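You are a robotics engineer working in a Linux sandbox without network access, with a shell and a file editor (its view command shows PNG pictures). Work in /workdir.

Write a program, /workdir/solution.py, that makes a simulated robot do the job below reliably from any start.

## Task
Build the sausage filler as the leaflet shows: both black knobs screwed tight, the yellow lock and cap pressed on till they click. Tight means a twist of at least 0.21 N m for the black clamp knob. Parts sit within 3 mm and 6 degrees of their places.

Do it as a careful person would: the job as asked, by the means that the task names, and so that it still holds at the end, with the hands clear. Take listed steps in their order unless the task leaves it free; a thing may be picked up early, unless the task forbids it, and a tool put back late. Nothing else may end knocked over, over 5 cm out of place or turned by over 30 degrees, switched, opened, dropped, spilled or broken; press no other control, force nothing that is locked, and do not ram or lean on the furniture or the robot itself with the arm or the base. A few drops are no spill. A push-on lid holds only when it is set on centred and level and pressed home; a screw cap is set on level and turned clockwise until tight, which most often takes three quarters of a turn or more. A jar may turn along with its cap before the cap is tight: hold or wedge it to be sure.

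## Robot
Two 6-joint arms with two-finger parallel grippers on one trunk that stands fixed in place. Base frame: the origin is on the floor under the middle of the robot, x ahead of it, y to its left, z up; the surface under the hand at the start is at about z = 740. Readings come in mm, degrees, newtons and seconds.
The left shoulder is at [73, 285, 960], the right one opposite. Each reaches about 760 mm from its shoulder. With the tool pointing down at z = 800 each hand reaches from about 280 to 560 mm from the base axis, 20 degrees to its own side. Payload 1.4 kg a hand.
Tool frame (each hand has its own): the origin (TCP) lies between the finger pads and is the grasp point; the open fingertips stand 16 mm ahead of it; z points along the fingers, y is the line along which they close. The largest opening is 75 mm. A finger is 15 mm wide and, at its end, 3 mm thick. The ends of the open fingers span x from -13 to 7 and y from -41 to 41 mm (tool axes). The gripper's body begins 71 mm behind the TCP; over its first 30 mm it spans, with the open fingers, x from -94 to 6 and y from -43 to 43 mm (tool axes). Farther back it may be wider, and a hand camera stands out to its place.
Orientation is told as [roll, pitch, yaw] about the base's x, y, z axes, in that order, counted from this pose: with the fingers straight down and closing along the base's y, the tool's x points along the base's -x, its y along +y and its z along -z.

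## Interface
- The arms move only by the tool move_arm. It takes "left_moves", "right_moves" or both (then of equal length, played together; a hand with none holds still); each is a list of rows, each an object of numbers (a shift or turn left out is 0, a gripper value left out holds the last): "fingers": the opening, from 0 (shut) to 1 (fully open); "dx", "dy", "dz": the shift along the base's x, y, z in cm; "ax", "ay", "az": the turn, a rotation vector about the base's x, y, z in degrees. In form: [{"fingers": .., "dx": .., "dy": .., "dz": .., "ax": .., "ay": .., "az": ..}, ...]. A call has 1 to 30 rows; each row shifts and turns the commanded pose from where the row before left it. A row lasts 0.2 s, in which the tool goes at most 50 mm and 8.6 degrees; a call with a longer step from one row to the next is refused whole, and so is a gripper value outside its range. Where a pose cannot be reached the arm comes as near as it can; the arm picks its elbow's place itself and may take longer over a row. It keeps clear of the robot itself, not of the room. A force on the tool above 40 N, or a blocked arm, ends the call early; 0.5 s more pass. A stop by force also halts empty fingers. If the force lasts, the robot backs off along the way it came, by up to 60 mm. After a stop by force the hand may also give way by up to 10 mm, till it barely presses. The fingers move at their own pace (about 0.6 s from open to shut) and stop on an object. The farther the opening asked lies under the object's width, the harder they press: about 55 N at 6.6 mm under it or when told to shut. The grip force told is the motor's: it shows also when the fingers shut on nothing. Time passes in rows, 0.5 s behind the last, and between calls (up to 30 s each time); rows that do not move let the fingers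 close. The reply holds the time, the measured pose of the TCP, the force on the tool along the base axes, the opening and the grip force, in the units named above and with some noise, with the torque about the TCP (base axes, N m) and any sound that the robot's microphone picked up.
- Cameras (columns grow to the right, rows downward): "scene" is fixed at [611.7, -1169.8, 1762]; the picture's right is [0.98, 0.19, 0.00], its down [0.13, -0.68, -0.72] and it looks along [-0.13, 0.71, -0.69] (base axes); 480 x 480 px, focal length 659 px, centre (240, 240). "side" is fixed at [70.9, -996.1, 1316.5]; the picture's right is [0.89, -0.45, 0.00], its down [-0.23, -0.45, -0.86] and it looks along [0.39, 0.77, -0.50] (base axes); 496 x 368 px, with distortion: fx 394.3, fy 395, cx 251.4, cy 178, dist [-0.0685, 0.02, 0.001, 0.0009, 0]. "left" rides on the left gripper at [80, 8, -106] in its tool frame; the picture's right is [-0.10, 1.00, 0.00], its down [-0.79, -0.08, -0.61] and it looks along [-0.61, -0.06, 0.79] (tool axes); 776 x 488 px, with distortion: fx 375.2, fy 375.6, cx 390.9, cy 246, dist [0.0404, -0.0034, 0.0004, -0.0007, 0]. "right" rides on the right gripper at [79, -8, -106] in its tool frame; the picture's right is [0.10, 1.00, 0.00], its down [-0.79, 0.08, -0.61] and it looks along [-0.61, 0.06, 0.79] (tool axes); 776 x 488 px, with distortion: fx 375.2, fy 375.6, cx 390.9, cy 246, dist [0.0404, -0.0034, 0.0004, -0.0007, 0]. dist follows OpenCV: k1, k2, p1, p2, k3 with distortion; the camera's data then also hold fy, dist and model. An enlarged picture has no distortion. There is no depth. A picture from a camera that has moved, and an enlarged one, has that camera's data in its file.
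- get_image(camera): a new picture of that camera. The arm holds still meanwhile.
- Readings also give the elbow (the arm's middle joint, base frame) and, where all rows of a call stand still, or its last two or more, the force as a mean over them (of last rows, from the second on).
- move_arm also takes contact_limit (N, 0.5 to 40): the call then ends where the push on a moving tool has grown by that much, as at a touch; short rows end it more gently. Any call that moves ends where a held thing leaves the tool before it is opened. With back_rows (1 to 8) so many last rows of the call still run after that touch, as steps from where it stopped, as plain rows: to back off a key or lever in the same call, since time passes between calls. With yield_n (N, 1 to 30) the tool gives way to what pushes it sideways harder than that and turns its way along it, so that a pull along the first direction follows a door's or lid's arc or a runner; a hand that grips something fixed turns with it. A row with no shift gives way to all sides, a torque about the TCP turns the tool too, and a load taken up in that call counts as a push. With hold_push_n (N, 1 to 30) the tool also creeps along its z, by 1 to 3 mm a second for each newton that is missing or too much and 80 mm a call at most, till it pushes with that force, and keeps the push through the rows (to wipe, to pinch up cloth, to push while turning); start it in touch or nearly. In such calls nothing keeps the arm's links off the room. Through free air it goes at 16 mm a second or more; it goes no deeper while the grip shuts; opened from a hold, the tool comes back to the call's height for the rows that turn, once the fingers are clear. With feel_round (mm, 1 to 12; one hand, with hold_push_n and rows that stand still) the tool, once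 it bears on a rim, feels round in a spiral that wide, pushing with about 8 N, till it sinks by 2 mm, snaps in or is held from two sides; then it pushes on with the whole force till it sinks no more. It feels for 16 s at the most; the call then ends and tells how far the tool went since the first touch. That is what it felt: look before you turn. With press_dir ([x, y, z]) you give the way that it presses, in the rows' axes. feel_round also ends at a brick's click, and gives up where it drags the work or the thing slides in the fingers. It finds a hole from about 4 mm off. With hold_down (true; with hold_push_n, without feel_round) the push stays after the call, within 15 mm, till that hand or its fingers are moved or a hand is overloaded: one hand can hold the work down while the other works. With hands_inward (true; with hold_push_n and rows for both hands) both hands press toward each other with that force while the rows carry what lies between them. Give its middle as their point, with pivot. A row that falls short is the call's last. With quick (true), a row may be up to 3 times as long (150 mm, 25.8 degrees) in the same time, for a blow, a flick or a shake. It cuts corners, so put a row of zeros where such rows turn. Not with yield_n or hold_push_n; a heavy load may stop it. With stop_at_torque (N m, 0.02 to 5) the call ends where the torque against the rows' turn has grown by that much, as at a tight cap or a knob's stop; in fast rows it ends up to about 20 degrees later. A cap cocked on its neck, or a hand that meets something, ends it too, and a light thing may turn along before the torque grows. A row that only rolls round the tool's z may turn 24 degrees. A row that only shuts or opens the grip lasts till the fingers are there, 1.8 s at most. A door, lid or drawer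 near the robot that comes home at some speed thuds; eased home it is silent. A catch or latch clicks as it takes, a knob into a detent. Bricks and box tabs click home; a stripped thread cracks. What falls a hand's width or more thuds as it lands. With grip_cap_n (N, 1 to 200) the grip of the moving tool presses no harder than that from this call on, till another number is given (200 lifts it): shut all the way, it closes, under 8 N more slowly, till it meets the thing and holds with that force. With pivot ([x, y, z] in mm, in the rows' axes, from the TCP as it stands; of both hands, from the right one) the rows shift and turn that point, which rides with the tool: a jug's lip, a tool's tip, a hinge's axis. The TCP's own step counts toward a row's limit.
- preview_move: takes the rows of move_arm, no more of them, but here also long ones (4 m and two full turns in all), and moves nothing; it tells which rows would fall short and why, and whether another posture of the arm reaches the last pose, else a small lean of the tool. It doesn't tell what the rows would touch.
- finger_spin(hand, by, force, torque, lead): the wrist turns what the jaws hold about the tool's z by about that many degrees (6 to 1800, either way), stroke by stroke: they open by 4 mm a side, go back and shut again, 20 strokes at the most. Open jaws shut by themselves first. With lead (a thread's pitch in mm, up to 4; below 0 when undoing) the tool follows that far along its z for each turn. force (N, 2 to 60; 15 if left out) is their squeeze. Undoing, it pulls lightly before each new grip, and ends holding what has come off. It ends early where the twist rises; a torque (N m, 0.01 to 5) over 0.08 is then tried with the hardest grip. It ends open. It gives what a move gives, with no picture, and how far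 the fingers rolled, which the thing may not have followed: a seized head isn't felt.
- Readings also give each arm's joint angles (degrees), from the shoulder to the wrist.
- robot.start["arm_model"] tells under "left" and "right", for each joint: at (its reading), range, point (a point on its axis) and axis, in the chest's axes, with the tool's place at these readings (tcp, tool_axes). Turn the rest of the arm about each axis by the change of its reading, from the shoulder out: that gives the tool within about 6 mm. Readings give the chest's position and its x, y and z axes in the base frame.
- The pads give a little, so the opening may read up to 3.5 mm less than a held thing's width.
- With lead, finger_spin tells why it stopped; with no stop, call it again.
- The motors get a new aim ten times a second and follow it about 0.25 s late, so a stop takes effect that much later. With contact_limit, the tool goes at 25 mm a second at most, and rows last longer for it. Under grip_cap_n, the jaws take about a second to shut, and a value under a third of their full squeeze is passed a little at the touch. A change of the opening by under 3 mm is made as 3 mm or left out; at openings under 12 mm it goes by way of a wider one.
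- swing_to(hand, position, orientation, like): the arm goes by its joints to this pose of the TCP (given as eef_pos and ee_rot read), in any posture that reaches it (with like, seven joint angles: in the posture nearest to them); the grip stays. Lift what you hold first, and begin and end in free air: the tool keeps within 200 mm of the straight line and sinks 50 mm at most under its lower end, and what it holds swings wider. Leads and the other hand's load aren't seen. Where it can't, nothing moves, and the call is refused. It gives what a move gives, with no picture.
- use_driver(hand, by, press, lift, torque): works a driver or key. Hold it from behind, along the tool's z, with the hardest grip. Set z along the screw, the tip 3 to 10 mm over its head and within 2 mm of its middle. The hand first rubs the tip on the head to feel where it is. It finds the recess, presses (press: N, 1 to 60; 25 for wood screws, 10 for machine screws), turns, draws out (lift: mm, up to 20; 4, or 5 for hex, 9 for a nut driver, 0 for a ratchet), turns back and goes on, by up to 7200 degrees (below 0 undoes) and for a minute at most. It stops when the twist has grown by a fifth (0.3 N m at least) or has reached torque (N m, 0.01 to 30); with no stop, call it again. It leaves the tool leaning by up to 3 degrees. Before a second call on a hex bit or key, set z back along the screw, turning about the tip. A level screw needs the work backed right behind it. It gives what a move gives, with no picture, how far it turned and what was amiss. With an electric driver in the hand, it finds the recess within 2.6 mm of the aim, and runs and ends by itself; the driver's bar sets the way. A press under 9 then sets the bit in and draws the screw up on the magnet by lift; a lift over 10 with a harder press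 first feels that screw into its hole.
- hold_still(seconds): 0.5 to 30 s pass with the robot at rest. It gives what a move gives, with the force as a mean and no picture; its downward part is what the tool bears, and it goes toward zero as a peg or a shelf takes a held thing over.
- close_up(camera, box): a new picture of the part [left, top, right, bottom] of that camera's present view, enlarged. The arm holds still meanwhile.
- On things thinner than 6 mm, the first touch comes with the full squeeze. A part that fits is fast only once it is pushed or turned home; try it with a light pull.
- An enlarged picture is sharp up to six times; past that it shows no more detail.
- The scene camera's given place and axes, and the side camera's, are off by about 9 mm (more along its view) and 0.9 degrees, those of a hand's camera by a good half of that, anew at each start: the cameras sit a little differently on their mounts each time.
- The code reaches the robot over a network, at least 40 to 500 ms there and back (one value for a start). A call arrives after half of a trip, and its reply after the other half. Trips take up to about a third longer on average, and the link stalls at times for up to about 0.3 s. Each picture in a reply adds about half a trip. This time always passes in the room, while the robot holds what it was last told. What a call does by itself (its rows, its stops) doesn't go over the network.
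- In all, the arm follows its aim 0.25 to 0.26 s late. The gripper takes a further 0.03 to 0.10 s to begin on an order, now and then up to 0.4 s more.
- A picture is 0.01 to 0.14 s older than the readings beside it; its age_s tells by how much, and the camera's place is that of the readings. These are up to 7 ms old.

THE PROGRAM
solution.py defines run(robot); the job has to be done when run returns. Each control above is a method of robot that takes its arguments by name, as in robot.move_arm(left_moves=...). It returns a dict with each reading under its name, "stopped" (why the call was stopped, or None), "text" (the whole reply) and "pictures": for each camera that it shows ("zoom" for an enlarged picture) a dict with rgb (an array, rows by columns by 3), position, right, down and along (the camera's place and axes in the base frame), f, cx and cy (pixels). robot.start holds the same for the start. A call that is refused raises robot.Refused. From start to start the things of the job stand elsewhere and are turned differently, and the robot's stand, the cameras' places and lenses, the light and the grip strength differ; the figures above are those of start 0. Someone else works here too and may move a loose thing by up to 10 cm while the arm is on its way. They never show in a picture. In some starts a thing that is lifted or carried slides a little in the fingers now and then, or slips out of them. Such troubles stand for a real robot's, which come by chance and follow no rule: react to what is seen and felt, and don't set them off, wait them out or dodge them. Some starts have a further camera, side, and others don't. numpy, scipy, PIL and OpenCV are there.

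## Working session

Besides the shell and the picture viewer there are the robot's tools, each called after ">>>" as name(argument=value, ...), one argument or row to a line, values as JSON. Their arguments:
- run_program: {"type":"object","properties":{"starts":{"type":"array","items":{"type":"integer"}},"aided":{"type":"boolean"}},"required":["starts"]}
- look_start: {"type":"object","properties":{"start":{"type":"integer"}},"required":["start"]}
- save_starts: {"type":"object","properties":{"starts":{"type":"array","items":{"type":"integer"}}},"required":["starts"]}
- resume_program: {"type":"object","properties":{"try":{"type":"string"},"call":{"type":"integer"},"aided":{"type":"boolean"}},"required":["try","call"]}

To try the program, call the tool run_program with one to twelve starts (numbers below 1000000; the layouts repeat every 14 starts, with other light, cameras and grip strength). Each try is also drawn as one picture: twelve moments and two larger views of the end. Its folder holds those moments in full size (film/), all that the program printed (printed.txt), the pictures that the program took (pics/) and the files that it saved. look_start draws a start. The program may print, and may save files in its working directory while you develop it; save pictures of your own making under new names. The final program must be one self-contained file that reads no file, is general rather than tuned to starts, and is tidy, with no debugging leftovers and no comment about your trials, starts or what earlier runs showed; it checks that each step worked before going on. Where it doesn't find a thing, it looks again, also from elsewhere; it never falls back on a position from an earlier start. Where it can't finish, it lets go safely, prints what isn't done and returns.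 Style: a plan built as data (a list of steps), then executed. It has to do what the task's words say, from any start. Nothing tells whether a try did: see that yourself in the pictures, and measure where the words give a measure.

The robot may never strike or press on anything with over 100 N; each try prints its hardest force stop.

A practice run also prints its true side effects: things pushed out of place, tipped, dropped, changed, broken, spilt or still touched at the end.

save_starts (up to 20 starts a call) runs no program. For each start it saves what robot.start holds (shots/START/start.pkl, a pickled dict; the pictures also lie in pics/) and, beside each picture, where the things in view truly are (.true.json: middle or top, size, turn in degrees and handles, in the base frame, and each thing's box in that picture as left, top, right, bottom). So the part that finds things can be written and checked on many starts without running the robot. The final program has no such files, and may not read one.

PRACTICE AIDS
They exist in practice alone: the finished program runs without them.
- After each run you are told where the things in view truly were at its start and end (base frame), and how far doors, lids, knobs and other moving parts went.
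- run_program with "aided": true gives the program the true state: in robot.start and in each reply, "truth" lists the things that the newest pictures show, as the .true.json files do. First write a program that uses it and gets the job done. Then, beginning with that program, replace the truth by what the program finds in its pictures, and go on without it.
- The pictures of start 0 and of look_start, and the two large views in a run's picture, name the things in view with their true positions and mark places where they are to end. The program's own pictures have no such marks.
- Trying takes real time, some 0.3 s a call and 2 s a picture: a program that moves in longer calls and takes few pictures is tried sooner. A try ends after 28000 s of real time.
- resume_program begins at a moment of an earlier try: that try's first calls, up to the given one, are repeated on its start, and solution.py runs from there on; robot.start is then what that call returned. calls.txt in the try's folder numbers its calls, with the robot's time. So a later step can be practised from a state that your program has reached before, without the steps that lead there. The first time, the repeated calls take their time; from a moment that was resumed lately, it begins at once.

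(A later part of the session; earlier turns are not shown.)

```bash
cd /workdir; cat src/m_skills.py | sed -n 430,840p; cat src/n_plan.py
```

```text
        return True

    def grasp(self, arm, part, grip, height):
        """Comes down on a part from just above it, shuts the fingers and lifts it by that height."""
        tool = part.at @ grip.approach
        self.settle(arm, shift(z=16) @ tool, np.zeros(3), 2.0, 2)
        self.glide(arm, tool, 6)
        self.settle(arm, tool, np.zeros(3), 2.2, 3)
        self.rig.fingers(arm, 0)
        if not grips_well(arm, grip):
            raise Setback(f"the fingers missed the {part.kind.name}")
        held = inverse(arm.tool) @ tool @ inverse(grip.tool)
        arm.hold(part, arm.tool @ nudged(held, between(held, inverse(grip.tool)) * (0, 1, 0, 1, 0, 1)))
        self.rise(arm, height)
        if not self.sight_held(arm, 6) or not grips_well(arm, grip):
            raise Setback(f"the {part.kind.name} is not in the fingers")

    def let_go(self, arm, grip, height):
        arm.held = None
        self.glide(arm, arm.tool, free=False)
        self.rig.fingers(arm, freed(grip))
        self.rise(arm, height)

    def lay_down(self, move, hold):
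        """Sets the held part down at the move's goal, with the tool at that pose on it."""
        arm, part, self.move = move.arm, move.arm.held, move
        self.travel(arm, arm.reach(shift(z=HOVER) @ move.goal @ hold))
        self.rise(arm, carry(move.goal, part.shape.skin)[:, 2].min() - 2 - part.skin[:, 2].min(), 6)
        self.let_go(arm, move.grip, HOVER)
        part.stance = move.goal
        part.lay(part.at)
        self.make_sure(arm, part)
        part.lay(part.at)

    def park(self, part, taken=False, step=None, depth=2):
        """Lays a part on a free spot outside the cells that are taken, other parts out of its way first."""
        scene, stage = self.scene, staged(step or last_fitting(part.kind), self.scene.site)
        for _ in range(4):
            others = [other for other in scene.loose if other is not part]
            move = plan_parking(self.arms, scene, part, taken | scene.bench(), scene.obstacles(), stage)
            if move and self.take(part, move):
                return self.lay_down(move, move.grip.tool)
            if not move:
                move = depth and plan_parking(self.arms, scene, part, taken | scene.bench(), scene.obstacles(*others), stage)
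                if not move:
                    break
                blockers, needed = in_the_way(move, HOVER, others)
                for blocker in blockers:
                    self.park(blocker, taken | needed, depth=depth - 1)
        raise Stuck(f"the {part.kind.name} cannot be moved")

    def uncover(self, kind):
        """Looks again for a part that has not been seen, then behind the larger loose parts."""
        covers = sorted(self.scene.loose, key=lambda part: -part.shape.reach)[:2]
        for cover in (None, *covers):
            if not self.scene.lying(kind):
                if cover in self.scene.loose:
                    self.park(cover, footprint(cover, 60))
                self.rest()
                self.look_round()
        if not self.scene.lying(kind):
            raise Setback(f"the {kind.name} is not to be seen")

    def fetch(self, step):
        """Takes a part for a step in such a way that it can be built in. Gives the move."""
        scene = self.scene

        def easiest(*ignored):
            moves = [(not part.toppled and plan_move(self.arms, part, stage.seat, stage.rise,
                                                     *[scene.obstacles(part, *ignored)] * 2), part)
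                     for part in scene.lying(step.kind)]
            return min(moves, key=lambda item: item[0].cost if item[0] else np.inf)

        self.uncover(step.kind)
        for _ in range(10):
            stage = staged(step, scene.base.at)
            move, part = easiest()
            if move and self.take(part, move):
                return move
            if not move:
                move, part = easiest(*scene.loose)
                others = [other for other in scene.loose if other is not part]
                blockers, needed = in_the_way(move, stage.rise, others) if move else ([], False)
                for blocker in blockers:
                    self.park(blocker, needed)
                if not blockers:
                    self.park(part, step=step)
        raise Setback(f"the {step.kind.name} cannot be taken")

    # ---- making room for the work

    def place_base(self, step):
        """Draws the base by its rods to where the hands can do all steps well, loose parts out of its way first."""
        scene, needs = self.scene, bench_needs()
        for pulls in (2, 2, 2, 1, 1):
            hitches = ((draw, plan_hitch(self.arms, draw, scene.obstacles(scene.base, *draw.in_the_way)))
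                       for draw in plan_draws(self.arms, scene, needs, pulls))
            draw = next((draw for draw, hitch in hitches if hitch), None)
            if draw is None:
                break
            scene.planned = draw.goal
            for part in draw.in_the_way:
                self.park(part, draw.swept)
            for part in crowded(self.arms, scene, scene.loose, draw.goal, 12):
                with contextlib.suppress(Stuck):
                    self.park(part, draw.swept)
            hitch = plan_hitch(self.arms, draw, scene.obstacles(scene.base))
            if hitch:
                self.pull(*hitch, draw)
        scene.planned = None

    def clear_bench(self, step):
        """Moves away the loose parts that the growing filler would shut in."""
        for part in crowded(self.arms, self.scene, self.scene.loose, self.scene.base.at, 4):
            with contextlib.suppress(Stuck):
                self.park(part)

    def pull(self, arm, tools, draw):
        """Holds a rod and leads it across the table, with more force where the hand stays behind."""
        self.spread(arm, 34)
        self.travel(arm, arm.reach(tools[0]))
        self.glide(arm, tools[1], 8)
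        self.rig.fingers(arm, 0)
        if abs(arm.opening - 2 * ROD_RADIUS + 1) > 3.5:
            raise Setback("the fingers missed the rod")
        way, force, reached = unit((tools[-2] - tools[1])[:3, 3]), 8.0, arm.tool
        for tool in (*tools[2:-1], *[tools[-2]] * 4):
            if (tools[-2] - arm.tool)[:3, 3] @ way < 4 or not self.glide(arm, tool, 7, free=False, force=force * way):
                break
            force, reached = np.clip(force + 0.25 * (tool - arm.tool)[:3, 3] @ way, 0, 20), arm.tool
        self.glide(arm, arm.tool, free=False)
        holds_rod = arm.opening > ROD_RADIUS
        self.rig.fingers(arm, 34)
        gaps = [((arm.tool if holds_rod else reached) - tool)[:2, 3] for tool in tools[1:-1]]
        self.scene.move_base(min(((norm(gap), shift(*gap) @ at) for gap, at in zip(gaps, draw.poses)), key=lambda item: item[0])[1])
        if holds_rod:
            self.glide(arm, arm.tool @ inverse(tools[-2]) @ tools[-1], 8)
        self.rise(arm, 120, 20)
        self.overlook(arm)

    # ---- fitting

    def tool_for(self, arm, seat, height):
        return self.scene.base.at @ shift(z=height) @ seat @ inverse(arm.grip)

    def offset(self, part, seat):
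        """Where a part is from its seat, in the base's axes."""
        return between(seat, inverse(self.scene.base.at) @ part.at)

    def hover(self, arm, seat, entry, tolerance, free):
        """Holds a part just over an opening, such that the shoulder alone would lower it in."""
        mouth, point = arm.reach(self.tool_for(arm, seat, entry - 0.5)), arm.grip[:3, 3]
        self.settle(arm, arm.tools(self.dipped(arm, mouth, point, -4)), point, tolerance, 5 if free else 2, free)

    def dip(self, arm, seat, height):
        """Brings the held part to that height by the shoulder alone; the other joints stay stuck where they are."""
        goal = self.dipped(arm, arm.joints, arm.grip[:3, 3], self.offset(arm.held, seat)[2] - height)
        self.rig.follow({arm: np.array([arm.joints, goal])}, 2, free=False)

    def sidle(self, arm, seat, entry, attempt):
        """Sets a corner of the nozzle's flange between the slot's lips, and slides it along the back wall till it drops in.

        Tells whether the hand has the room for that, from one side or the other.
        """
        axes, obstacles = self.scene.base.at[:3, :3], self.scene.obstacles(arm.held)
        first = np.sign((arm.shoulder - arm.held.middle) @ axes[:, 0]) * (-1) ** attempt
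        for side in (first, -first):
            tools = [self.tool_for(arm, shift(side * x, y) @ seat @ turn("z", side * roll), entry + z) for x, y, z, roll, _ in SIDLE]
            joints = arm.solve(np.array(tools))
            if headroom(joints).min() > 1 and clearance(arm, joints, arm.opening, obstacles).min() > -4:
                self.glide(arm, tools[0], 4)
                self.settle(arm, tools[0], arm.grip[:3, 3], 1.0)
                for tool, (*_, push) in zip(tools[1:], SIDLE[1:]):
                    self.glide(arm, tool, 2, free=False, force=axes @ np.multiply(push, (side, 1, 1)))
                return True
        return False

    def stir(self, arm, seat):
        """Leads the held part round in a small spiral while it bears lightly on a rim; the wheel is also turned to and fro."""
        ways = np.linspace(0.3, 1, 26)[:, None] * spins(9)[np.arange(26) % 9, :3, 0]
        ways[-1] = 0
        height, twist = self.offset(arm.held, seat)[2] - 1, 12 * (arm.held.kind is WHEEL)
        path = arm.reach(np.array([shift(*1.5 * way) @ self.tool_for(arm, seat @ turn("z", twist * way[0]), height) for way in ways]))
        self.rig.send({arm: arm.aims(path, 1.8 * ways - 2.5 * UP)}, 3)

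    def engage(self, arm, seat, entry, depth, host, free):
        """Sets the held part into an opening that begins at the entry's height; tries anew where it lands on the rim.

        Gives the seat, moved to where the host has the opening.
        """
        part, spot, aim = arm.held, seat[:3, 3] + entry * UP, seat
        inside, play = (depth + 2.8, 9 if part.kind in (BARREL, PISTON) else 4) if depth < entry else (depth + 1.5, 1.3)
        for attempt in range(14):
            self.hover(arm, aim, entry, 2.0, free)
            if attempt % 4 == 3:
                self.watch(arm, spot, entry)
            if not self.compare(arm, part, spot, host):
                self.watch(arm, spot, entry)
                if not self.compare(arm, part, spot, host, True):
                    raise Setback(f"the {part.kind.name} cannot be made out over the base")
            change = host.seat @ inverse(host.place) if host else np.eye(4)
            yaw = wrap(bearing(change[:, 0]) + 30 * (attempt // 3), 90)
            aim = nudged(seat, (*(carry(change, spot) - spot)[:2], 0, 0, 0, yaw * (part.kind is WHEEL)))
            if part.kind is not NOZZLE or not self.sidle(arm, aim, entry, attempt):
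                scatter = CHANCE.normal(0, min(0.12 * attempt, 0.7) * (depth < entry), 2)
                self.hover(arm, shift(*scatter) @ aim, entry, 0.6, free)
                self.dip(arm, aim, depth)
                if self.offset(part, aim)[2] > inside and depth < entry:
                    self.stir(arm, aim)
                if self.offset(part, aim)[2] > inside:
                    self.dip(arm, aim, depth)
            offset = self.offset(part, aim)
            if offset[2] < inside and norm(offset[:2]) < play:
                return aim
            self.dip(arm, aim, entry + 5)
        raise Setback(f"the {part.kind.name} does not go in")

    def lower(self, arm, seat, height):
        """Slides the engaged part down to that height, a short way at a time. Tells whether it got near."""
        push, offset = 0, self.offset(arm.held, seat)
        while offset[2] > height + 2 and push < 10:
            aside, before = self.scene.base.at[:3, :2] @ offset[:2], offset[2]
            self.glide(arm, shift(*aside / 2) @ self.tool_for(arm, seat, max(height, before - 14)), 5,
                       free=False, force=-push * UP)
            offset = self.offset(arm.held, seat)
            push += 3 * (offset[2] > before - 4)
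        return offset[2] < height + 6

    def insert(self, arm, step, seat):
        """Lowers the held part onto its seat through the openings that it has yet to pass. Tells whether it got there."""
        def before(entry):
            return self.offset(arm.held, seat)[2] > entry - 3.5

        if before(step.entries[0]):
            self.compare(arm, arm.held, seat[:3, 3] + step.entries[0] * UP)
            self.glide(arm, self.tool_for(arm, seat, step.entries[0] + 4), 4)
        for entry, after, host in zip(step.entries, (*step.entries[1:], None), (*step.hosts, None, None)):
            floor = after + 3 if after else step.stop + step.drop
            host = next((part for part in self.scene.built if part.kind is host), None)
            aim = self.engage(arm, seat, entry, max(entry - 6, floor), host, entry == step.entries[0]) if before(entry) else seat
            if not self.lower(arm, aim, floor):
                return False
        if step.kind is WHEEL:
            self.square_up(arm, seat, host)
        return True

    def square_up(self, arm, seat, piston):
        """Turns the wheel to and fro by its play on the spindle, so that both end square to the base."""
        for yaw in (6, -6, 0):
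            self.glide(arm, self.tool_for(arm, seat @ turn("z", yaw), 1), 8, free=False)
        piston.seat = piston.place

    def left_at_work(self, step):
        """Looks whether a part that is missed, or was last seen there, lies at the step's seat. Gives it and a move for it."""
        scene, stage = self.scene, staged(step, self.scene.base.at)
        near = [part for part in scene.lying(step.kind) if scene.base.gaps(part.skin).min() < 60
                and part.middle[2] > TABLE + 25 and part.skin[:, 2].min() > TABLE + 8]
        if not self.troubled or not near and not scene.lacks(step.kind):
            return None
        scene.parts = [part for part in scene.parts if part not in near]
        part = Part(step.kind, stage.seat)
        move = plan_move(self.arms, part, stage.seat, stage.rise, *[scene.obstacles()] * 2)
        if not move:
            return None
        arm, part.at = move.arm, move.goal
        move.grip.cost += 0.5
        self.spread(arm, freed(move.grip))
        self.travel(arm, arm.reach(shift(z=headway(part, move.grip)) @ move.goal @ move.grip.tool))
        self.watch(arm, step.seat[:3, 3] + step.entries[0] * UP, stage.rise)
        if not self.inspect(arm, part, [*(other.at for other in near), move.goal, shift(z=-step.release) @ move.goal]):
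            return None
        if part.kind is RING:
            view = self.rig.look(arm)
            if judge(view, hue_mask(view, RING.hue), RING, part.at, [*arm.hand(), *scene.bodies()], 2.5)[0] < 0.4:
                return None
        part.stance = part.at
        scene.parts.append(part)
        return (part, move) if norm((part.at - move.goal)[:2, 3]) < 30 else None

    def bring(self, step):
        """Fetches a part and holds it over its seat. Gives it and its move."""
        move = self.fetch(step)
        arm, self.rig.clicked = move.arm, False
        self.travel(arm, arm.reach(shift(z=step.entries[0] + 14 - step.release) @ move.goal @ inverse(arm.grip)))
        self.sight_held(arm, 8)
        self.watch(arm, step.seat[:3, 3] + step.entries[0] * UP, step.entries[0] + 14)
        return arm.held, move

    def fit_part(self, step):
        """Sets a part on its seat, and mends that as long as it does not sit well."""
        part, move = self.left_at_work(step) or self.bring(step)
        arm, top = move.arm, step.entries[0] + 14
        seat = nearest_turn(step.kind, step.seat, inverse(self.scene.base.at) @ move.goal)
        for _ in range(4):
            if arm.held and not self.insert(arm, step, seat):
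                self.rise(arm, top - self.offset(part, seat)[2], 6)
                continue
            if arm.held:
                self.let_go(arm, move.grip, headway(part, move.grip))
            if not self.inspect(arm, part, [part.at, self.scene.base.at @ seat]):
                raise Setback(f"the {part.kind.name} is not to be seen on its seat")
            if part.kind is PISTON:
                self.sight_square(arm, part, 0.003)
            offset = self.offset(part, seat)
            if sits_well(offset, step):
                part.place, part.seat = seat, nudged(seat, offset * (0, 0, step.stop > 0, 0, 0, part.kind is PISTON))
                return
            if step.kind is RING:
                arm = self.nudge(part, seat)
            else:
                wedged = norm(offset[:2]) < 8 and offset[2] < step.entries[0] - 10
                axis = (part.at @ inverse(self.scene.base.at @ seat))[:3, 2]
                self.glide(arm, shift(*headway(part, move.grip) * axis) @ part.at @ move.grip.tool, 6)
                self.grasp(arm, part, replace(move.grip, skew=None), 6 if wedged else top - offset[2])
        raise Setback(f"the {part.kind.name} does not sit well")

    def nudge(self, ring, seat):
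        """Pushes a ring that hangs on the cup's ledge from within towards its low side. Gives the arm that did it."""
        way, floor = unit(ring.at[:3, 2] * (1, 1, 0)), carry(self.scene.base.at, seat[:3, 3])
        arm, tool = plan_press(self.arms, floor + 2 * UP + 6 * way, self.scene.obstacles(ring), 36)
        tool = shift(*-2 * UP - 6 * way) @ self.come_over(arm, tool, 36, 30)
        self.glide(arm, tool, 4, free=False, force=-1.5 * UP)
        self.glide(arm, shift(*(15 - 6 * abs(way @ tool[:3, 1])) * way) @ tool, 2, free=False, force=2 * way - 1.5 * UP)
        self.glide(arm, tool, 3, free=False)
        self.rise(arm, 45)
        self.watch(arm, seat[:3, 3], 0)
        return arm

    def inspect(self, arm, part, guesses):
        """Finds a part that was let go at the work, at one of these poses. Tells whether it was made out."""
        for again, k in itertools.product((False, True), range(len(guesses))):
            part.at = guesses[-1 - k]
            spot = carry(inverse(self.scene.base.at) @ part.at, part.shape.middle)
            if again and not k:
                self.watch(arm, spot, 0)
            if self.compare(arm, part, spot + part.shape.middle[2] * (part.kind is not NOZZLE) * UP, None, again):
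                return True
        return False

    # ---- pressing and screwing

    def come_over(self, arm, tool, gap, height):
        """Brings the empty hand to that height over a pose at the work. Gives that pose as the hand then sees it."""
        on_base = inverse(self.scene.base.at) @ tool
        self.spread(arm, gap)
        self.travel(arm, arm.reach(shift(z=height) @ tool))
        self.sight_work(arm)
        return self.scene.base.at @ on_base

    def press(self, step):
        """Presses a part home with the shut fingertips, harder and harder till it clicks."""
        part = self.scene.part_on(step.seat)
        arm, tool = plan_press(self.arms, carry(part.at, (0, 0, part.shape.high[2])), self.scene.obstacles(part))
        tool = self.come_over(arm, tool, 0, 15)
        self.settle(arm, shift(z=5) @ tool, np.array([0, 0, 16.0]), 1.0)
        self.glide(arm, shift(z=-1) @ tool, 2, free=False)
        home = shift(z=-self.offset(part, part.place)[2]) @ tool
        for force in (8, 15, 22, 29, 36, 44):
            if self.rig.clicked or not self.glide(arm, home, 2, rest=4, free=False, force=-force * UP):
                break
        self.glide(arm, arm.tool, rest=5, free=False)
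        self.rise(arm, 25)
        if not self.rig.clicked:
            raise Setback(f"the {part.kind.name} has not clicked")
        part.seat = part.place

    def tighten(self, step):
        """Screws a knob down stroke by stroke till the twist shows that it is tight."""
        scene, rig, knob = self.scene, self.rig, self.scene.part_on(step.seat)
        arm, tools = plan_strokes(self.arms, scene.base.at @ knob.place, scene.obstacles(knob))
        middle = len(tools) // 2
        tools = self.come_over(arm, tools[middle], 46, 26) @ inverse(tools[middle]) @ tools
        self.glide(arm, tools[middle], 6)

        def swing_to(last):
            first = np.argmin([norm(between(arm.tool, tool)) for tool in tools])
            passed = np.linspace(first, last, abs(last - first) + 1).astype(int)
            rig.follow({arm: np.vstack([arm.joints, arm.reach(tools[passed])])}, 48)

        for _ in range(13 * 72 // (len(tools) - 3)):
            swing_to(0)
            self.settle(arm, tools[0], np.array([0, 0, 10.0]), 1.5, 3)
            rig.fingers(arm, 0)
            if abs(arm.opening - 28.5) > 4:
                raise Setback("the fingers missed the knob")
            rig.follow({arm: arm.reach(tools[:3])}, 30, 1, free=False, force=-1.5 * UP)
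            loose = arm.torque[2] < 0.3 and rig.follow({arm: arm.reach(tools[2:-3])}, 44, 1, free=False, force=-1.5 * UP,
                                                       stop_at_torque=0.22)
            tight = (not loose or arm.torque[2] > 0.3) and self.wring(arm, scene.base.at @ knob.place)
            self.glide(arm, arm.tool, free=False)
            rig.fingers(arm, 44)
            if tight:
                swing_to(middle)
                self.rise(arm, 26)
                knob.seat = knob.place
                return
        raise Setback("the knob does not get tight")

    def wring(self, arm, axis):
        """Turns on a little about an upright axis. Tells whether the twist rose to that of a tight knob."""
        start, twists = inverse(axis) @ arm.tool, []
        for angle in np.arange(2, 15, 2):
            self.rig.send({arm: arm.aims(arm.reach([axis @ turn("z", -angle) @ start]))}, 3)
            twists.append(arm.torque[2])
            if min(twists[-2:]) > 0.42:
                break
        return np.sort(twists)[-2:].mean() > 0.33


# ---------------------------------------------------------------- the plan

@dataclass(eq=False)
class Step:
    """A step of the leaflet: a part and its seat on the base.

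    Heights over the seat: where the part has to find its way into an opening (which a host may have), where it
    stops till it is pressed or screwed home, and how far it drops when the fingers cannot follow it down.
    """
    action: str
    kind: Kind = None
    seat: np.ndarray = None
    entries: tuple = ()
    hosts: tuple = ()
    stop: float = 0.0
    drop: float = 0.0

    def __str__(self):
        return self.action.replace("_", " ") + (f" ({self.kind.name})" if self.kind else "")

    @property
    def release(self):
        return max(self.stop + self.drop, 2.5)


PLAN = [
    Step("survey"),
    Step("place_base"),
    Step("clear_bench"),
    Step("fit_part", NOZZLE, NOZZLE_SEAT, (44,)),
    Step("fit_part", LOCK, LOCK_SEAT, (7,), stop=2.0),
    Step("press", LOCK, LOCK_SEAT),
    Step("fit_part", RING, shift(z=CUP_FLOOR), (15.5,), drop=15.5),
    Step("fit_part", BARREL, shift(z=CUP_FLOOR + 4), (8,)),
    Step("fit_part", PISTON, shift(z=CUP_FLOOR + 4), (110,), (BARREL,)),
    Step("fit_part", BRIDGE, shift(z=169.2), (69, 43, 34), (PISTON, PISTON)),
    Step("fit_part", WASHER, shift(ROD_X, 0, 179), (24,)),
    Step("fit_part", WASHER, shift(-ROD_X, 0, 179), (24,)),
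    Step("fit_part", KNOB, KNOB_SEATS[0], (20,), stop=8.0),
    Step("tighten", KNOB, KNOB_SEATS[0]),
    Step("fit_part", KNOB, KNOB_SEATS[1], (20,), stop=8.0),
    Step("tighten", KNOB, KNOB_SEATS[1]),
    Step("fit_part", WHEEL, shift(z=212), (26, 14), (PISTON, PISTON)),
    Step("fit_part", CAP, CAP_SEAT, (12,), (PISTON,), 3.0),
    Step("press", CAP, CAP_SEAT),
    Step("rest"),
]


def run(robot):
    builder = Builder(robot)
    for k, step in enumerate(PLAN):
        if not builder.do(step):
            builder.give_up()
            print("Not done:", ", ".join(map(str, PLAN[k:])))
            return
    print("The sausage filler is built.")
```

```bash
cd /workdir; sed -n 1,330p src/l_planning.py
```

```text
# ---------------------------------------------------------------- keeping clear

LINK_RADIUS = 44.0
HAND_MARGINS = np.r_[np.tile(np.interp(FINGER_POINTS[:, 2], (-60, -5), (6, 1)), 2), np.full(len(HOUSING_POINTS), 7.0)]
TABLE_MARGINS = np.r_[np.tile(np.interp(FINGER_POINTS[:, 2], (-50, 0), (4, -2.5)), 2), np.zeros(len(HOUSING_POINTS))]


def link_points(arm, joints):
    """Points on the axes of the upper arm, the forearm, the wrist and its motor."""
    places = carry(arm.root, chain(arm.side, joints)[1])
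    shares = [np.linspace(0, 1, count + 1)[1:, None] for count in (8, 8, 3, 3)]
    links = [places[..., k:k + 1, :] * (1 - share) + places[..., k + 1:k + 2, :] * share for k, share in enumerate(shares)]
    return np.concatenate(links, -2)[..., 3:, :]


class Limb:
    """An arm and its load, standing still, as a thing to keep clear of."""

    def __init__(self, arm, rise=0.0):
        self.links = link_points(arm, arm.joints) + rise * UP
        bodies = [Body(HOUSING, arm.tool), *arm.hand()[:2], *filter(None, [arm.held])]
        self.bodies = [Body(body.shape, shift(z=rise) @ body.at) for body in bodies]

    def gaps(self, points):
        gaps = np.min([body.gaps(points, 105.0) for body in self.bodies], 0)
        near = ((points > self.links.min(0) - 120) & (points < self.links.max(0) + 120)).all(1)
        away = np.linalg.norm(points[near, None] - self.links, axis=2).min(1) - LINK_RADIUS
        gaps[near] = np.minimum(gaps[near], away)
        return gaps - 28


def clearance(arm, joints, opening, obstacles, load=None):
    """How much room, beyond the least that it needs, the arm has in each of these postures."""
    joints = np.atleast_2d(joints)
    own = hand_skin(opening) if load is None else np.vstack([hand_skin(opening), load])
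    tools, links = arm.tools(joints), link_points(arm, joints)
    points = np.concatenate([own @ tools[:, :3, :3].transpose(0, 2, 1) + tools[:, None, :3, 3], links], 1)
    rest = np.r_[np.zeros(len(own) - len(HAND_MARGINS)), np.full(links.shape[1], LINK_RADIUS + 5)]
    gaps = np.min([thing.gaps(points.reshape(-1, 3)) for thing in (Body(STAND, np.eye(4)), *obstacles)], 0)
    return np.minimum(gaps.reshape(len(joints), -1) - np.r_[HAND_MARGINS, rest],
                      points[..., 2] - TABLE - np.r_[TABLE_MARGINS, rest]).min(1)


def strain(arm, joints):
    """How awkward postures are for fine work; without end where they cannot be taken."""
    room, joints = headroom(joints), np.nan_to_num(joints)
    tools, places = chain(arm.side, joints)
    radius = np.linalg.norm((tools[..., :3, 3] - arm.shoulder)[..., :2], axis=-1)
    bend = np.maximum(joints[..., 2] - ELBOW_BEND, 1)
    cost = (5 / np.maximum(room, 1) + ((joints[..., 4] - 90) / 45) ** 2 + (joints[..., 5] / 110) ** 2
            + (30 / bend) ** 4 + (radius / 520) ** 4 + (210 / np.maximum(radius, 1)) ** 4)
    clear = STAND.distance(places[..., 2:, :]).min(-1) > LINK_RADIUS + 12
    return np.where((room > 2.5) & (bend > 16) & clear, cost, np.inf)


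def straight(start, goal):
    """Poses along the straight line between two."""
    move = between(start, goal)
    count = int(max(norm(move[:3]) / 6, norm(move[3:]) / 3)) + 2
    return np.array([nudged(start, share * move) for share in np.linspace(0, 1, count)])


def route(arm, goal, obstacles, margin=16.0):
    """Postures through which the arm gets to the goal with room to spare; None if there is no way."""
    load = None if arm.held is None else carry(arm.grip, arm.held.shape.skin[:350])
    ends = np.array([arm.joints, goal])
    end_tools, end_room = arm.tools(ends), clearance(arm, ends, arm.opening, obstacles, load)

    def passable(a, b):
        joints = np.linspace(a, b, int(np.abs(b - a).max() / 1.5) + 2)
        for some in (joints[::6], joints):
            away = np.linalg.norm(arm.tools(some)[:, None, :3, 3] - end_tools[:, :3, 3], axis=2)
            need = np.minimum(margin, (end_room - 3 + 0.1 * away).min(1))
            if (clearance(arm, some, arm.opening, obstacles, load) < need).any():
                return False
        return True

    if passable(*ends):
        return list(ends)
    nodes = [*ends]
    for tool, joints in zip(end_tools, ends):
        for rise, back, tilt in itertools.product((45, 100, 170, 240), (0, 70, 150), (0, 14)):
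            own = turn("z", -arm.side * joints[0])[:3, :3]
            nodes.append(arm.solve(nudged(tool, np.r_[own @ (-back, 0, rise), own @ (0, -tilt, 0)])))
        nodes += [arm.solve(nudged(tool, step)) for step in CHANCE.normal((0, 0, 50, 0, 0, 0), (55, 55, 45, 10, 10, 15), (30, 6))]
    for _ in range(40):
        swing = -arm.side * CHANCE.uniform(ends[:, 0].min() - 12, ends[:, 0].max() + 12)
        nodes.append(arm.posture(swing, *CHANCE.uniform((230, 0, 0, 880), (560, 45, 0, 1120))))
        nodes[-1][5] = CHANCE.uniform(*np.sort(ends[:, 5]))
    nodes = np.array(nodes[2:])[np.isfinite(strain(arm, np.array(nodes[2:])))]
    nodes = np.vstack([ends, nodes[clearance(arm, nodes, arm.opening, obstacles, load) > 0.6 * margin]])
    costs = np.linalg.norm((nodes[:, None] - nodes) * (1, 1, 0.8, 0.7, 0.7, 0.5), axis=2) + 15
    checked = {(0, 1)}
    costs[0, 1] = costs[1, 0] = np.inf
    for _ in range(250):
        before, way = dijkstra(costs, indices=1, return_predecessors=True)[1], [0]
        while before[way[-1]] >= 0:
            way.append(before[way[-1]])
        if len(way) == 1:
            return None
        for a, b in zip(way, way[1:]):
            if (a, b) not in checked and not passable(nodes[a], nodes[b]):
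                costs[a, b] = costs[b, a] = np.inf
                break
            checked.add((a, b))
        else:
            return list(nodes[way])
    return None


def framed(cameras, points):
    """The share of the points that a hand's camera, at each of these poses, has in its picture beside the shut fingers."""
    local = (points - cameras[:, None, :3, 3]) @ cameras[:, :3, :3]
    across, down = np.moveaxis(local[..., :2] / np.maximum(local[..., 2:], 1), -1, 0)
    return ((np.abs(across) < 0.95) & (np.abs(down) < 0.58) & (np.abs(across) > 0.8 * down + 0.15)).mean(1)


def watch_posts(watcher, arm, scene, spot, sink):
    """New postures, best first, from which the watcher's camera sees the arm's work at a spot and leaves it room."""
    choices = vantages(watcher, spot, (190, 560), (0, 65), 12000, ((-0.6, -0.35), (0.6, 0.25)))
    cameras, work = watcher.tools(choices) @ watcher.mount, np.vstack([thing.skin for thing in (scene.base, *scene.built)])
    marks = [work[np.argsort(np.linalg.norm(work - spot, axis=1))[:400:10]]] + ([arm.held.skin[:40]] if arm.held else [])
    rays, own = cameras[:, :3, 3] - spot, unit((arm.tool @ arm.mount)[:2, 3] - spot[:2])
    away, novelty = np.linalg.norm(rays, axis=1), np.linalg.norm((cameras - watcher.tool @ watcher.mount)[:, :3, 3], axis=1)
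    costs = (away / 250 + (rays[:, :2] @ own) ** 2 / (rays[:, :2] ** 2).sum(1) + ((rays[:, 2] / away - 0.55) / 0.3) ** 2
             + 0.15 * strain(watcher, choices) + 2 * np.exp(-(novelty / 90) ** 2)
             - 2 * framed(cameras, work[::len(work) // 60]) - 5 * framed(cameras, around(spot, np.array([35, 35, 20]))))
    limbs = [Limb(arm, rise) for rise in (-sink, 0, 30)]
    things = [scene.base, *scene.parts]
    posts = []
    for some in np.array_split(np.argsort(costs), len(costs) // 60 + 1):
        if len(posts) < 25 and len(some):
            for k in some[clearance(watcher, choices[some], 0, [*scene.obstacles(), *limbs]) > 22][:15]:
                hidden = [np.any([body.hides(spot + rays[k], points) for body in (*limbs[1].bodies, *things)], 0).mean()
                          for points in marks]
                posts.append((costs[k] + 3 * sum(hidden), k))
    return [choices[k] for _, k in sorted(posts)]


# ---------------------------------------------------------------- choosing how to hold a part

HOVER = 40.0
HAND_CORNERS = np.array([(x, y, z, 1) for x, z, half in ((6, 16, 0), (-5, 16, 0), (-99, -66, 49), (83, -90, 22), (96, -107, 22))
                         for y in (-half, half)])


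@dataclass
class Move:
    """How a part goes from one place to another: both poses are those on which the grip lies."""
    arm: Arm
    grip: Grip
    shape: Shape
    source: np.ndarray
    goal: np.ndarray
    cost: float


def freed(grip):
    """The fingers' gap that lets go of a part."""
    return min(grip.width + 12, grip.opening, WIDEST)


def hold_costs(arm, holds, poses, rise):
    """The strain of each of the tool's poses on a part for each of the part's poses, there and lifted."""
    tools = poses[None] @ np.array(holds)[:, None]
    above, costs = (tools[..., 2, :] @ HAND_CORNERS.T).min(-1) > TABLE - 3, np.full(tools.shape[:2], np.inf)
    costs[above] = sum(strain(arm, arm.solve(shift(z=z) @ tools[above])) for z in (0, rise)) / 2
    return costs


def has_room(arm, tool, opening, rise, obstacles):
    """Whether the hand can come straight down to this pose."""
    joints = arm.solve(np.array([shift(z=z) @ tool for z in spaced(0, rise, 14)]))
    return all(clearance(arm, some, opening, obstacles).min() > 0 for some in (joints[:1], joints[1:]))


def hemmed_in(tool, opening, obstacles):
    """Whether the hand could not rise from this pose straight up into free air."""
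    points = (carry(tool, hand_skin(opening)[::3]) + np.outer(range(60, 241, 30), UP)[:, None]).reshape(-1, 3)
    return min(thing.gaps(points).min() for thing in obstacles) < 8


def can_take(arm, grip, part, source, obstacles):
    """Whether the hand has room to come down on a part and to shut, and the part to turn square in it."""
    tool, others = source @ grip.approach, [thing for thing in obstacles if thing is not part]
    if not has_room(arm, tool, grip.opening, HOVER, [part, *others]) or not has_room(arm, tool, grip.width, 1, others):
        return False
    turned = carry(tool @ inverse(grip.tool), part.shape.skin)
    return grip.skew is None or all(thing.gaps(turned).min() > min(4, thing.gaps(part.skin).min() - 1) for thing in others)


def takers(arms, part, obstacles):
    """The arms and grips that can take a part among the obstacles, easiest first, each with its cost."""
    grips, sources = part.kind.grips, part.at @ part.kind.symmetry
    options = [(arm, grip, grip.cost + costs) for arm in arms
               for grip, costs in zip(grips, hold_costs(arm, [grip.approach for grip in grips], sources, HOVER))]
    for arm, grip, costs in sorted(options, key=lambda option: option[2].min()):
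        for k in np.argsort(costs)[:np.isfinite(costs).sum()]:
            if can_take(arm, grip, part, sources[k], obstacles):
                yield arm, grip, costs[k]
                break


def plan_move(arms, part, goal, rise, obstacles, later, rough=False, effort=400):
    """The easiest way for one arm to take a part among the obstacles and to set it down among the later ones."""
    kind = part.kind
    grips = [grip for grip in kind.grips if rough or not grip.rough]
    sources, goals = part.at @ kind.symmetry, goal @ kind.symmetry
    options = []
    for arm in arms:
        taking = hold_costs(arm, [grip.approach for grip in grips], sources, HOVER)
        setting = 1.5 * hold_costs(arm, [grip.tool for grip in grips], goals, rise)
        options += [(grip.cost + a.min() + b.min(), arm, grip, a, b) for grip, a, b in zip(grips, taking, setting)]
    best, checks = None, itertools.count()

    def easiest(poses, costs, fits):
        return next(((poses[k], costs[k]) for k in np.argsort(costs)[:np.isfinite(costs).sum()]
                     if next(checks) < effort and fits(poses[k])), (None, np.inf))

    for least, arm, grip, taking, setting in sorted(options, key=lambda option: option[0]):
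        if least >= (best.cost if best else np.inf):
            break
        source, first = easiest(sources, taking, lambda at: can_take(arm, grip, part, at, obstacles))
        if source is not None:
            first += 2 * hemmed_in(source @ grip.approach, grip.opening, obstacles)
            target, second = easiest(goals, setting, lambda at: all(
                has_room(arm, at @ grip.tool, gap, height, later) for gap, height in ((freed(grip), rise), (grip.width, 1))))
            if grip.cost + first + second < (best.cost if best else np.inf):
                best = Move(arm, grip, part.shape, source, target, grip.cost + first + second)
    return best


def in_the_way(move, rise, parts):
    """Those of the parts that leave no room for a move, and the cells of the table that it needs."""
    arm, grip, taken = move.arm, move.grip, Body(move.shape, move.source)
    needed = [footprint(Body(shape, tool), 30) for tool in (move.source @ grip.approach, move.goal @ grip.tool)
              for shape in (HOUSING, BLADE)]
    return [part for part in parts if not can_take(arm, grip, taken, move.source, [part])
            or not has_room(arm, move.goal @ grip.tool, freed(grip), rise, [part])], np.any(needed, 0)


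@dataclass
class Stage:
    """The filler as it stands before a step, the pose at which the step's part is let go, and the room over it."""
    filler: list
    seat: np.ndarray
    rise: float


def staged(step, base):
    before = itertools.takewhile(lambda other: other is not step, PLAN)
    built = [Body(other.kind.shape, base @ other.seat) for other in before if other.action == "fit_part"]
    return Stage([Body(BASE, base), *built], base @ shift(z=step.release) @ step.seat, step.entries[0] + 14)


def last_fitting(kind):
    return [step for step in PLAN if step.action == "fit_part" and step.kind is kind][-1]


class Padded:
    """A body with a margin round it."""

    def __init__(self, body, margin):
        self.body, self.margin = body, margin

    def gaps(self, points):
        return self.body.gaps(points) - self.margin


def crowded(arms, scene, parts, base, margin):
    """Those of the parts that no hand could take when their turn comes, with the filler being built there."""
    fixed, found = scene.obstacles(scene.base, *scene.parts), []
    for part in parts:
        filler = [Padded(body, margin) for body in staged(last_fitting(part.kind), base).filler]
        if not any(takers(arms, part, [*fixed, *filler])) and any(takers(arms, part, fixed)):
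            found.append(part)
    return found


def parking_places(scene, part, taken, stance, count=900):
    """Poses, with costs, at which a part in that stance would lie free on the table, outside the cells that are taken."""
    for body in scene.bodies(part):
        taken = taken | footprint(body, 8 + 0.15 * (body.skin[:, 2].max() - TABLE))
    room = np.minimum(scene.room, distance_map(~taken))
    spots = GROUND[(room > 30) & (GROUND[..., 0] > 240) & (GROUND[..., 0] < 660) & (np.abs(GROUND[..., 1]) < 600)]
    places = [shift(*spot) @ turn("z", CHANCE.uniform(0, 360)) @ stance for spot in CHANCE.permutation(spots)[:count]]
    places = [(on_map(room, carry(place, part.shape.skin[:200])).min(), place) for place in places]
    return [((25 + 150 * part.toppled) / free, place) for free, place in places if free > 18][:250]


def some_turns(kind, at):
    return at @ kind.symmetry[::len(kind.symmetry) // 8 + 1]


def easiest_places(arms, part, obstacles, places, onward=None):
    """The part as it would lie at those of the places to which it is carried best.

    Where it is to go on from there, onward has for each arm the tool's poses on it, each with what it costs later.
    """
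    def least(holds, place):
        return min(((hold_costs(arm, tools, some_turns(part.kind, place), HOVER).min(1) + costs).min()
                    for arm in arms if holds[arm] for tools, costs in [zip(*holds[arm])]), default=np.inf)

    now = {arm: [] for arm in arms}
    for arm, grip, cost in itertools.islice(takers(arms, part, obstacles), 60 if part.toppled else 24):
        now[arm].append((grip.tool, cost))
    places = [(cost + least(now, place) + norm((place - part.at)[:3, 3]) / 400, place) for cost, place in places]
    places = [(cost + (least(onward, place) if onward else 0), place) for cost, place in places if np.isfinite(cost)]
    return [Part(part.kind, place) for cost, place in sorted(places, key=lambda item: item[0])[:12] if np.isfinite(cost)]


def seating_costs(arm, grips, seats, rise, obstacles):
    """How awkward it is to set a part on one of these seats with each grip, or after a change to the best one."""
    costs = [grip.cost + next((row[k] for k in np.argsort(row)[:4] if row[k] < 20
                               and has_room(arm, seats[k] @ grip.tool, freed(grip), rise, obstacles)), 20)
             for grip, row in zip(grips, hold_costs(arm, [grip.tool for grip in grips], seats, rise))]
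    return np.minimum(costs, min(costs) + 8)


def plan_parking(arms, scene, part, taken, obstacles, stage):
    """A way to lay a part on a free spot from where it can be brought to its seat, or at least be taken again."""
    if part.toppled:
        return plan_righting(arms, scene, part, taken, obstacles)
    kind, later = part.kind, scene.obstacles(part)
    then = [*scene.obstacles(part, scene.base, *scene.built), *stage.filler]
    fine = [grip for grip in kind.grips if not grip.rough and grip.skew is None]
    seating = {arm: seating_costs(arm, fine, stage.seat @ kind.symmetry, stage.rise, then) for arm in arms}
    best = min(arms, key=lambda arm: seating[arm].min())
```

```bash
cd /workdir; sed -n 330,590p src/l_planning.py; cat dev/mk.sh; ls dev
```

```text
    best = min(arms, key=lambda arm: seating[arm].min())

    @functools.cache
    def choices(handing_over):
        places = parking_places(scene, part, taken | handing_over & (FROM_SHOULDERS.max(0) > 690), kind.lying)
        onward = {arm: [(grip.tool, cost) for grip, cost in zip(fine, seating[arm]) if arm is best or not handing_over]
                  for arm in arms}
        return easiest_places(arms, part, obstacles, places, onward)

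    tests = [lambda parked: plan_move(arms, parked, stage.seat, stage.rise, then, then, effort=120),
             lambda parked: any(takers([best], parked, then)), lambda parked: any(takers(arms, parked, then))]
    moves = (test(parked) and plan_move(arms, part, parked.at, HOVER, obstacles, later, True)
             for test in tests for handing_over in (False, True) for parked in choices(handing_over))
    return next(filter(None, moves), None)


def plan_righting(arms, scene, part, taken, obstacles):
    """A way to turn a fallen part towards its own stance, or else to lay it where that can be done.

    A small part is let go as soon as it is sure to tip on by itself.
    """
    def moves(source, among, places, onward=None):
        return filter(None, (plan_move(arms, source, laid.at, HOVER, among, later, True)
                             for laid in easiest_places(arms, source, among, places, onward)))

    kind, later, holds = part.kind, scene.obstacles(part), [grip.tool for grip in part.kind.grips]
    angles = (180, 100) if lean(part.at) > 135 else (kind.falls[0], 30 * kind.small)
    same, turned = (parking_places(scene, part, taken, kind.tipped(angle)) for angle in angles)
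    move = next(moves(part, obstacles, turned), None)
    if move or not turned:
        return move
    goals = np.vstack([some_turns(kind, place) for _, place in turned[:80]])
    onward = {arm: [hold for hold in zip(holds, hold_costs(arm, holds, goals, HOVER).min(1)) if hold[1] < 20] for arm in arms}
    options = list(itertools.islice(moves(part, obstacles, same, onward), 4))
    return next((move for move in options if any(moves(Part(kind, move.goal), later, turned))), options[0] if options else None)


# ---------------------------------------------------------------- choosing how to press and to turn

def press_poses(top, tilts=(8, 14, 20, 27, 35)):
    """The poses at which the shut fingertips stand on a point."""
    return np.array([pinch(top, heading, tilt, 0.3) for heading in range(0, 360, 10) for tilt in tilts])


def press_costs(arm, tools):
    """The strain of pressing down from these poses; it grows with the load on the soft wrist."""
    joints = arm.solve(tools)
    bend = np.linalg.norm(arm.give(np.nan_to_num(joints), -UP, (0, 0, 16))[..., 3:], axis=-1)
    return strain(arm, joints) + strain(arm, arm.solve(shift(z=15) @ tools)) / 2 + (bend / 0.2) ** 2


def plan_press(arms, top, obstacles, gap=0):
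    """The arm and the tool's pose for pressing down on a point, or on both sides of it."""
    tools = press_poses(top)
    options = [(cost, arm, tool) for arm in arms for cost, tool in zip(press_costs(arm, tools), tools) if np.isfinite(cost)]
    for _, arm, tool in sorted(options, key=lambda option: option[0]):
        if has_room(arm, tool, gap, 15, obstacles):
            return arm, tool
    raise Setback("no hand has the room to press")


def plan_strokes(arms, seat, obstacles):
    """The arm and the tool's poses, 5 degrees apart, for a long and easy clockwise stroke on a knob."""
    options = []
    for arm, grip in itertools.product(arms, [grip for grip in KNOB.grips if not grip.rough]):
        outward = shift(*seat[:3, 3]) @ turn("z", bearing(seat[:3, 3] - arm.shoulder))
        tools = np.array([outward @ turn("z", angle) @ grip.tool for angle in range(100, -101, -5)])
        joints = arm.solve(tools)
        costs = np.where(headroom(joints) > 5, strain(arm, joints), np.inf)
        costs[clearance(arm, np.nan_to_num(joints), grip.opening, obstacles) < 1] = np.inf
        options += [(costs[first:last].max() + grip.cost + 60 / (last - first - 3), arm, tools[first:last])
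                    for first, last in itertools.combinations(range(len(tools) + 1), 2) if last - first > 8]
    cost, arm, tools = min(options, key=lambda option: option[0])
    if np.isinf(cost):
        raise Setback("no hand can turn the knob")
    return arm, tools


# ---------------------------------------------------------------- choosing where the base goes

PLATE = np.vstack([np.c_[spaced(-95, 95, 12), np.full(17, y)] for y in (-70, -5, 60)]
                  + [np.c_[np.full(12, x), spaced(-70, 60, 12)] for x in (-95, 95)])
SWAY = 95.0


def placed(states, points):
    """Points of the base on the table for states (x, y, yaw) of the base."""
    return np.asarray(points, float) @ turns(2, states[..., 2])[..., :2, :2].swapaxes(-1, -2) + states[..., None, :2]


def state_pose(states):
    poses = np.zeros(states.shape[:-1] + (4, 4))
    poses[..., :3, :3], poses[..., :2, 3], poses[..., 2:, 3] = turns(2, states[..., 2]), states[..., :2], (TABLE, 1)
    return poses


def drawn(states, rods, pulls, steps=12):
    """The states that the base passes when one of its rods is drawn straight across the table."""
    passed = []
    for _ in range(steps):
        lever = rods[:, None] * ROD_X * turns(2, states[:, 2])[:, :2, 0]
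        across = lever[:, ::-1] * (-1, 1)
        spin = (across * pulls).sum(1) / steps / (SWAY ** 2 + ROD_X ** 2)
        states = states + np.c_[pulls / steps - spin[:, None] * across, np.degrees(spin)]
        passed.append(states)
    return np.array(passed)


@dataclass
class Need:
    """Ways to do an awkward step: the tool's poses on the base, low and lifted, the fingers' gaps and the costs."""
    tools: np.ndarray
    gaps: np.ndarray
    costs: np.ndarray
    filler: list


def bench_needs():
    needs = []
    for step in PLAN:
        if step.action == "press":
            stage, top = staged(last_fitting(step.kind), np.eye(4)), carry(step.seat, (0, 0, step.kind.shape.high[2] + 2))
            ways = [(tool, 0, 15, 0) for tool in press_poses(top, (14,))]
        elif step.kind in (NOZZLE, LOCK, BRIDGE):
            stage = staged(step, np.eye(4))
            ways = [(stage.seat @ spin @ grip.tool, freed(grip), stage.rise, grip.cost)
                    for grip in step.kind.grips for spin in step.kind.symmetry if not grip.rough and grip.skew is None]
        else:
            continue
        ways = [([tool, shift(z=rise) @ tool], gap, cost) for tool, gap, rise, cost in ways
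                if all((body.distance(carry(tool, hand_skin(gap))) > HAND_MARGINS).all() for body in stage.filler)]
        needs.append(Need(*map(np.array, zip(*ways[::len(ways) // 20 + 1])), stage.filler))
    return needs


def unmet(arms, needs, base, obstacles, margin):
    """How many of the needs find no hand that has room for them with the base at this pose."""
    def met(need):
        things = [*(Padded(thing, margin) for thing in (Body(STAND, np.eye(4)), *obstacles)),
                  *(Body(body.shape, base @ body.at) for body in need.filler)]
        return any(np.isfinite(strain(arm, joints)).all() and clearance(arm, joints, gap, things).min() > 0
                   for arm in arms for joints, gap in zip(arm.solve(base @ need.tools), need.gaps))

    return sum(not met(need) for need in needs)


def bench_costs(arms, needs, states):
    """How awkward the work is with the base in these states."""
    cells, back = np.unique(np.round(states / (8, 8, 4)) * (8, 8, 4), axis=0, return_inverse=True)
    costs = np.full((len(needs), len(cells)), 20.0)
    for arm, (cost, need) in itertools.product(arms, zip(costs, needs)):
        near = np.flatnonzero(np.linalg.norm(cells[:, :2] - arm.shoulder[:2], axis=1) < 540)
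        for some in np.array_split(near, len(near) // 200 + 1):
            joints = arm.solve(state_pose(cells[some])[:, None, None] @ need.tools)
            awkward = strain(arm, joints) + np.maximum(9 - headroom(joints), 0)
            cost[some] = np.minimum(cost[some], (awkward.mean(2) + need.costs).min(1))
    return costs.sum(0)[back.ravel()] + (np.maximum(340 - states[:, 0], 0) / 20) ** 2


def carrying_costs(arms, parts):
    """Gives a function that tells, for a pose of the base, how awkward it is to bring the parts to their seats."""
    grips = {part: [grip for grip in part.kind.grips if not grip.rough] for part in parts}
    taking = {(arm, part): hold_costs(arm, [grip.approach for grip in grips[part]], part.at @ part.kind.symmetry, HOVER).min(1)
              + [grip.cost for grip in grips[part]] for arm in arms for part in parts}

    def cost(part, base):
        stage, holds = staged(last_fitting(part.kind), base), [grip.tool for grip in grips[part]]
        seats = stage.seat @ part.kind.symmetry[::len(part.kind.symmetry) // 12 + 1]
        ways = [(taking[arm, part], 1.5 * hold_costs(arm, holds, seats, stage.rise).min(1)) for arm in arms]
        too_long_to_hand_over = part.kind is BRIDGE and min(a.min() + b.min() for a, b in ways) > 20
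        return min(*((a + b).min() for a, b in ways), 7 + part.shape.reach / 8 + 20 * too_long_to_hand_over)

    return lambda base: sum(cost(part, base) for part in parts) / 2


@dataclass
class Draw:
    """One pull on a rod: the poses that the base passes, where it is to end up, and the parts and cells in its way."""
    rod: int
    poses: np.ndarray
    goal: np.ndarray
    in_the_way: list
    swept: np.ndarray


def plan_draws(arms, scene, needs, most, count=2400):
    """The first pulls of the best ways to draw the base to a better place in one or at most two pulls, best first."""
    start, fixed = np.r_[scene.base.at[:2, 3], bearing(scene.base.at[:, 0])], scene.obstacles(scene.base, *scene.parts)
    rooms = [scene.room, *(distance_map(~footprint(part, 0)) for part in scene.loose)]
    spare = np.array([min(14, on_map(room, placed(start, PLATE)).min() - 2) for room in rooms])
    stuck = crowded(arms, scene, scene.loose, scene.base.at, 0)
    hard = np.array([True, *(part in stuck for part in scene.loose)])

    carrying = carrying_costs(arms, scene.loose)

    def flaws(base, margin):
        return 20 * (unmet(arms, needs, base, fixed, margin) + len(crowded(arms, scene, stuck, base, margin)))

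    def rate(ways):
        states, costs, stages = np.tile(start, (len(ways), 1)), np.zeros(len(ways)), []
        for rods, pulls in zip(ways[:, :, 0].T, ways[:, :, 1:].swapaxes(0, 1)):
            hitch, length = states[:, :2] + rods[:, None] * ROD_X * turns(2, states[:, 2])[:, :2, 0], np.hypot(*pulls.T)
            radii = np.linalg.norm(np.array([hitch, hitch + pulls]) - [[[arm.shoulder[:2]]] for arm in arms], axis=3)
            fine = (np.abs(radii - 500) < 180).all(1).any(0) & (np.abs(length - 150) < 130) & ((hitch + pulls)[:, 0] > 300)
            costs += np.where(length > 0, np.where(fine, 3 + length / 200, np.inf), 0)
            stages.append(drawn(states, rods, pulls))
            states = stages[-1][-1]
        passed = np.vstack(stages)
        plates = placed(passed[1::2], PLATE)
        gaps = np.array([on_map(room, plates).min((0, 2)) for room in rooms])
        touched = gaps < spare[:, None]
        fine = np.isfinite(costs) & ~touched[hard].any(0)
        costs += touched.sum(0) + (np.maximum(2 * spare[0] + 4 - gaps[0], 0) / 12) ** 2
        costs[fine] += bench_costs(arms, needs, states[fine])
        order = np.flatnonzero(fine)[np.argsort(costs[fine])]
        firsts = np.unique(np.c_[ways[order, 0, 0], np.round(states[order] / (25, 25, 12))], axis=0, return_index=True)[1]
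        return order[np.sort(firsts)], costs, passed, touched[1:]

    ways = np.dstack([CHANCE.choice((-1, 1), (count, 2)), CHANCE.normal((-50, 0), 80, (count, 2, 2))])
    ways[::most, 1, 1:] = 0
    for spread in (30, 15, 8):
        best = ways[rate(ways)[0][:120]]
        ways = np.vstack([best, *(best + CHANCE.normal(0, (0, spread, spread), best.shape) * (best != 0) for _ in range(12))])
    order, costs, passed, touched = rate(ways)
    idle = bench_costs(arms, needs, start[None])[0] + carrying(scene.base.at) + flaws(scene.base.at, 0)
    queue = sorted((costs[k] + carrying(state_pose(passed[-1, k])), False, k) for k in order[:70])
    while queue and queue[0][0] < idle:
        cost, checked, k = heapq.heappop(queue)
        goal = state_pose(passed[-1, k])
        if not checked:
            heapq.heappush(queue, (cost + flaws(goal, 10), True, k))
            continue
        swept = np.zeros(CELLS[::-1], np.uint8)
        for plate in (placed(start, PLATE), *placed(passed[:, k], PLATE)):
            cv2.fillConvexPoly(swept, cv2.convexHull(np.rint((plate - CORNER) / CELL).astype(np.int32)), 1)
        yield Draw(ways[k, 0, 0], state_pose(np.vstack([start, passed[2:12:3, k]])), goal,
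                   list(itertools.compress(scene.loose, touched[:, k])), morph(swept, cv2.MORPH_DILATE, 15))


def plan_hitch(arms, draw, obstacles):
    """The arm and the tool's poses for a draw: before the rod, on it, at the pull's end, and clear again."""
    options = []
    rods = [carry(at, (draw.rod * ROD_X, 0, 0)) for at in draw.poses]
    for arm, skew, tilt, height in itertools.product(arms, range(-60, 61, 15), (56, 64), (85, 100, 115)):
        tools = [hand_at(rod + height * UP, bearing(rod - arm.shoulder) + skew, tilt) @ shift(z=6) for rod in rods]
        away = [shift(*-55 * tool[:2, 2] / norm(tool[:2, 2])) @ tool for tool in (tools[0], tools[-1])]
        tools = np.array([away[0], *tools, away[1]])
        options.append((strain(arm, arm.solve(tools)).mean() + (height - 85) / 40, arm, tools))
    for cost, arm, tools in sorted(options, key=lambda option: option[0]):
        checks = zip(arm.solve(tools), [draw.poses[0], *draw.poses, draw.poses[-1]])
        if np.isfinite(cost) and all(clearance(arm, joints, 30, [*obstacles, Body(BASE, at)])[0] > 0 for joints, at in checks):
            return arm, tools
    return None
#!/bin/bash
# mk.sh [-q] args...: mock on two cores
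cd /workdir; export OMP_NUM_THREADS=1 OPENBLAS_NUM_THREADS=1; F=""; if [ "$1" = -q ]; then F=-q; shift; fi
printf '%s\n' "$@" | xargs -P 2 -I{} python3 dev/mock.py $F {} 2>&1 | sort -n -s
basefit.py
cal011.pkl
cal012.pkl
cams006.pkl
cams006b.pkl
cases.py
diag.py
dims.py
e1.py
e10.py
e11.py
e2.py
e3.py
e4.py
e5.py
e6.py
e7.py
e8.py
e9.py
fingerfit.py
fkerr.py
fkerr2.py
frames.py
harness.py
kin.py
lagshow.py
layouts.pkl
lg.sh
lib0.py
mk.sh
mock.py
off.py
pick.py
replay.py
scene0.pkl
scene1.pkl
scene10.pkl
scene11.pkl
scene12.pkl
scene13.pkl
scene2.pkl
scene3.pkl
scene4.pkl
scene5.pkl
scene6.pkl
scene61.pkl
scene7.pkl
scene8.pkl
scene9.pkl
sceneb0.pkl
sceneb1.pkl
sceneb10.pkl
sceneb11.pkl
sceneb12.pkl
sceneb13.pkl
sceneb2.pkl
sceneb3.pkl
sceneb4.pkl
sceneb5.pkl
sceneb6.pkl
sceneb7.pkl
sceneb8.pkl
sceneb9.pkl
sight012.pkl
sub.py
surv.py
t1.py
t10.py
t11.py
t12.py
t13.py
t14.py
t15.py
t2.py
t3.py
t4.py
t5.py
t6.py
t7.py
t8.py
t9.py
t_meet.py
top.py
traces.py
x1.py
x2.py
x3.py
x4.py
x5.py
x6.py
x7.py
x8.py
x9.py
```

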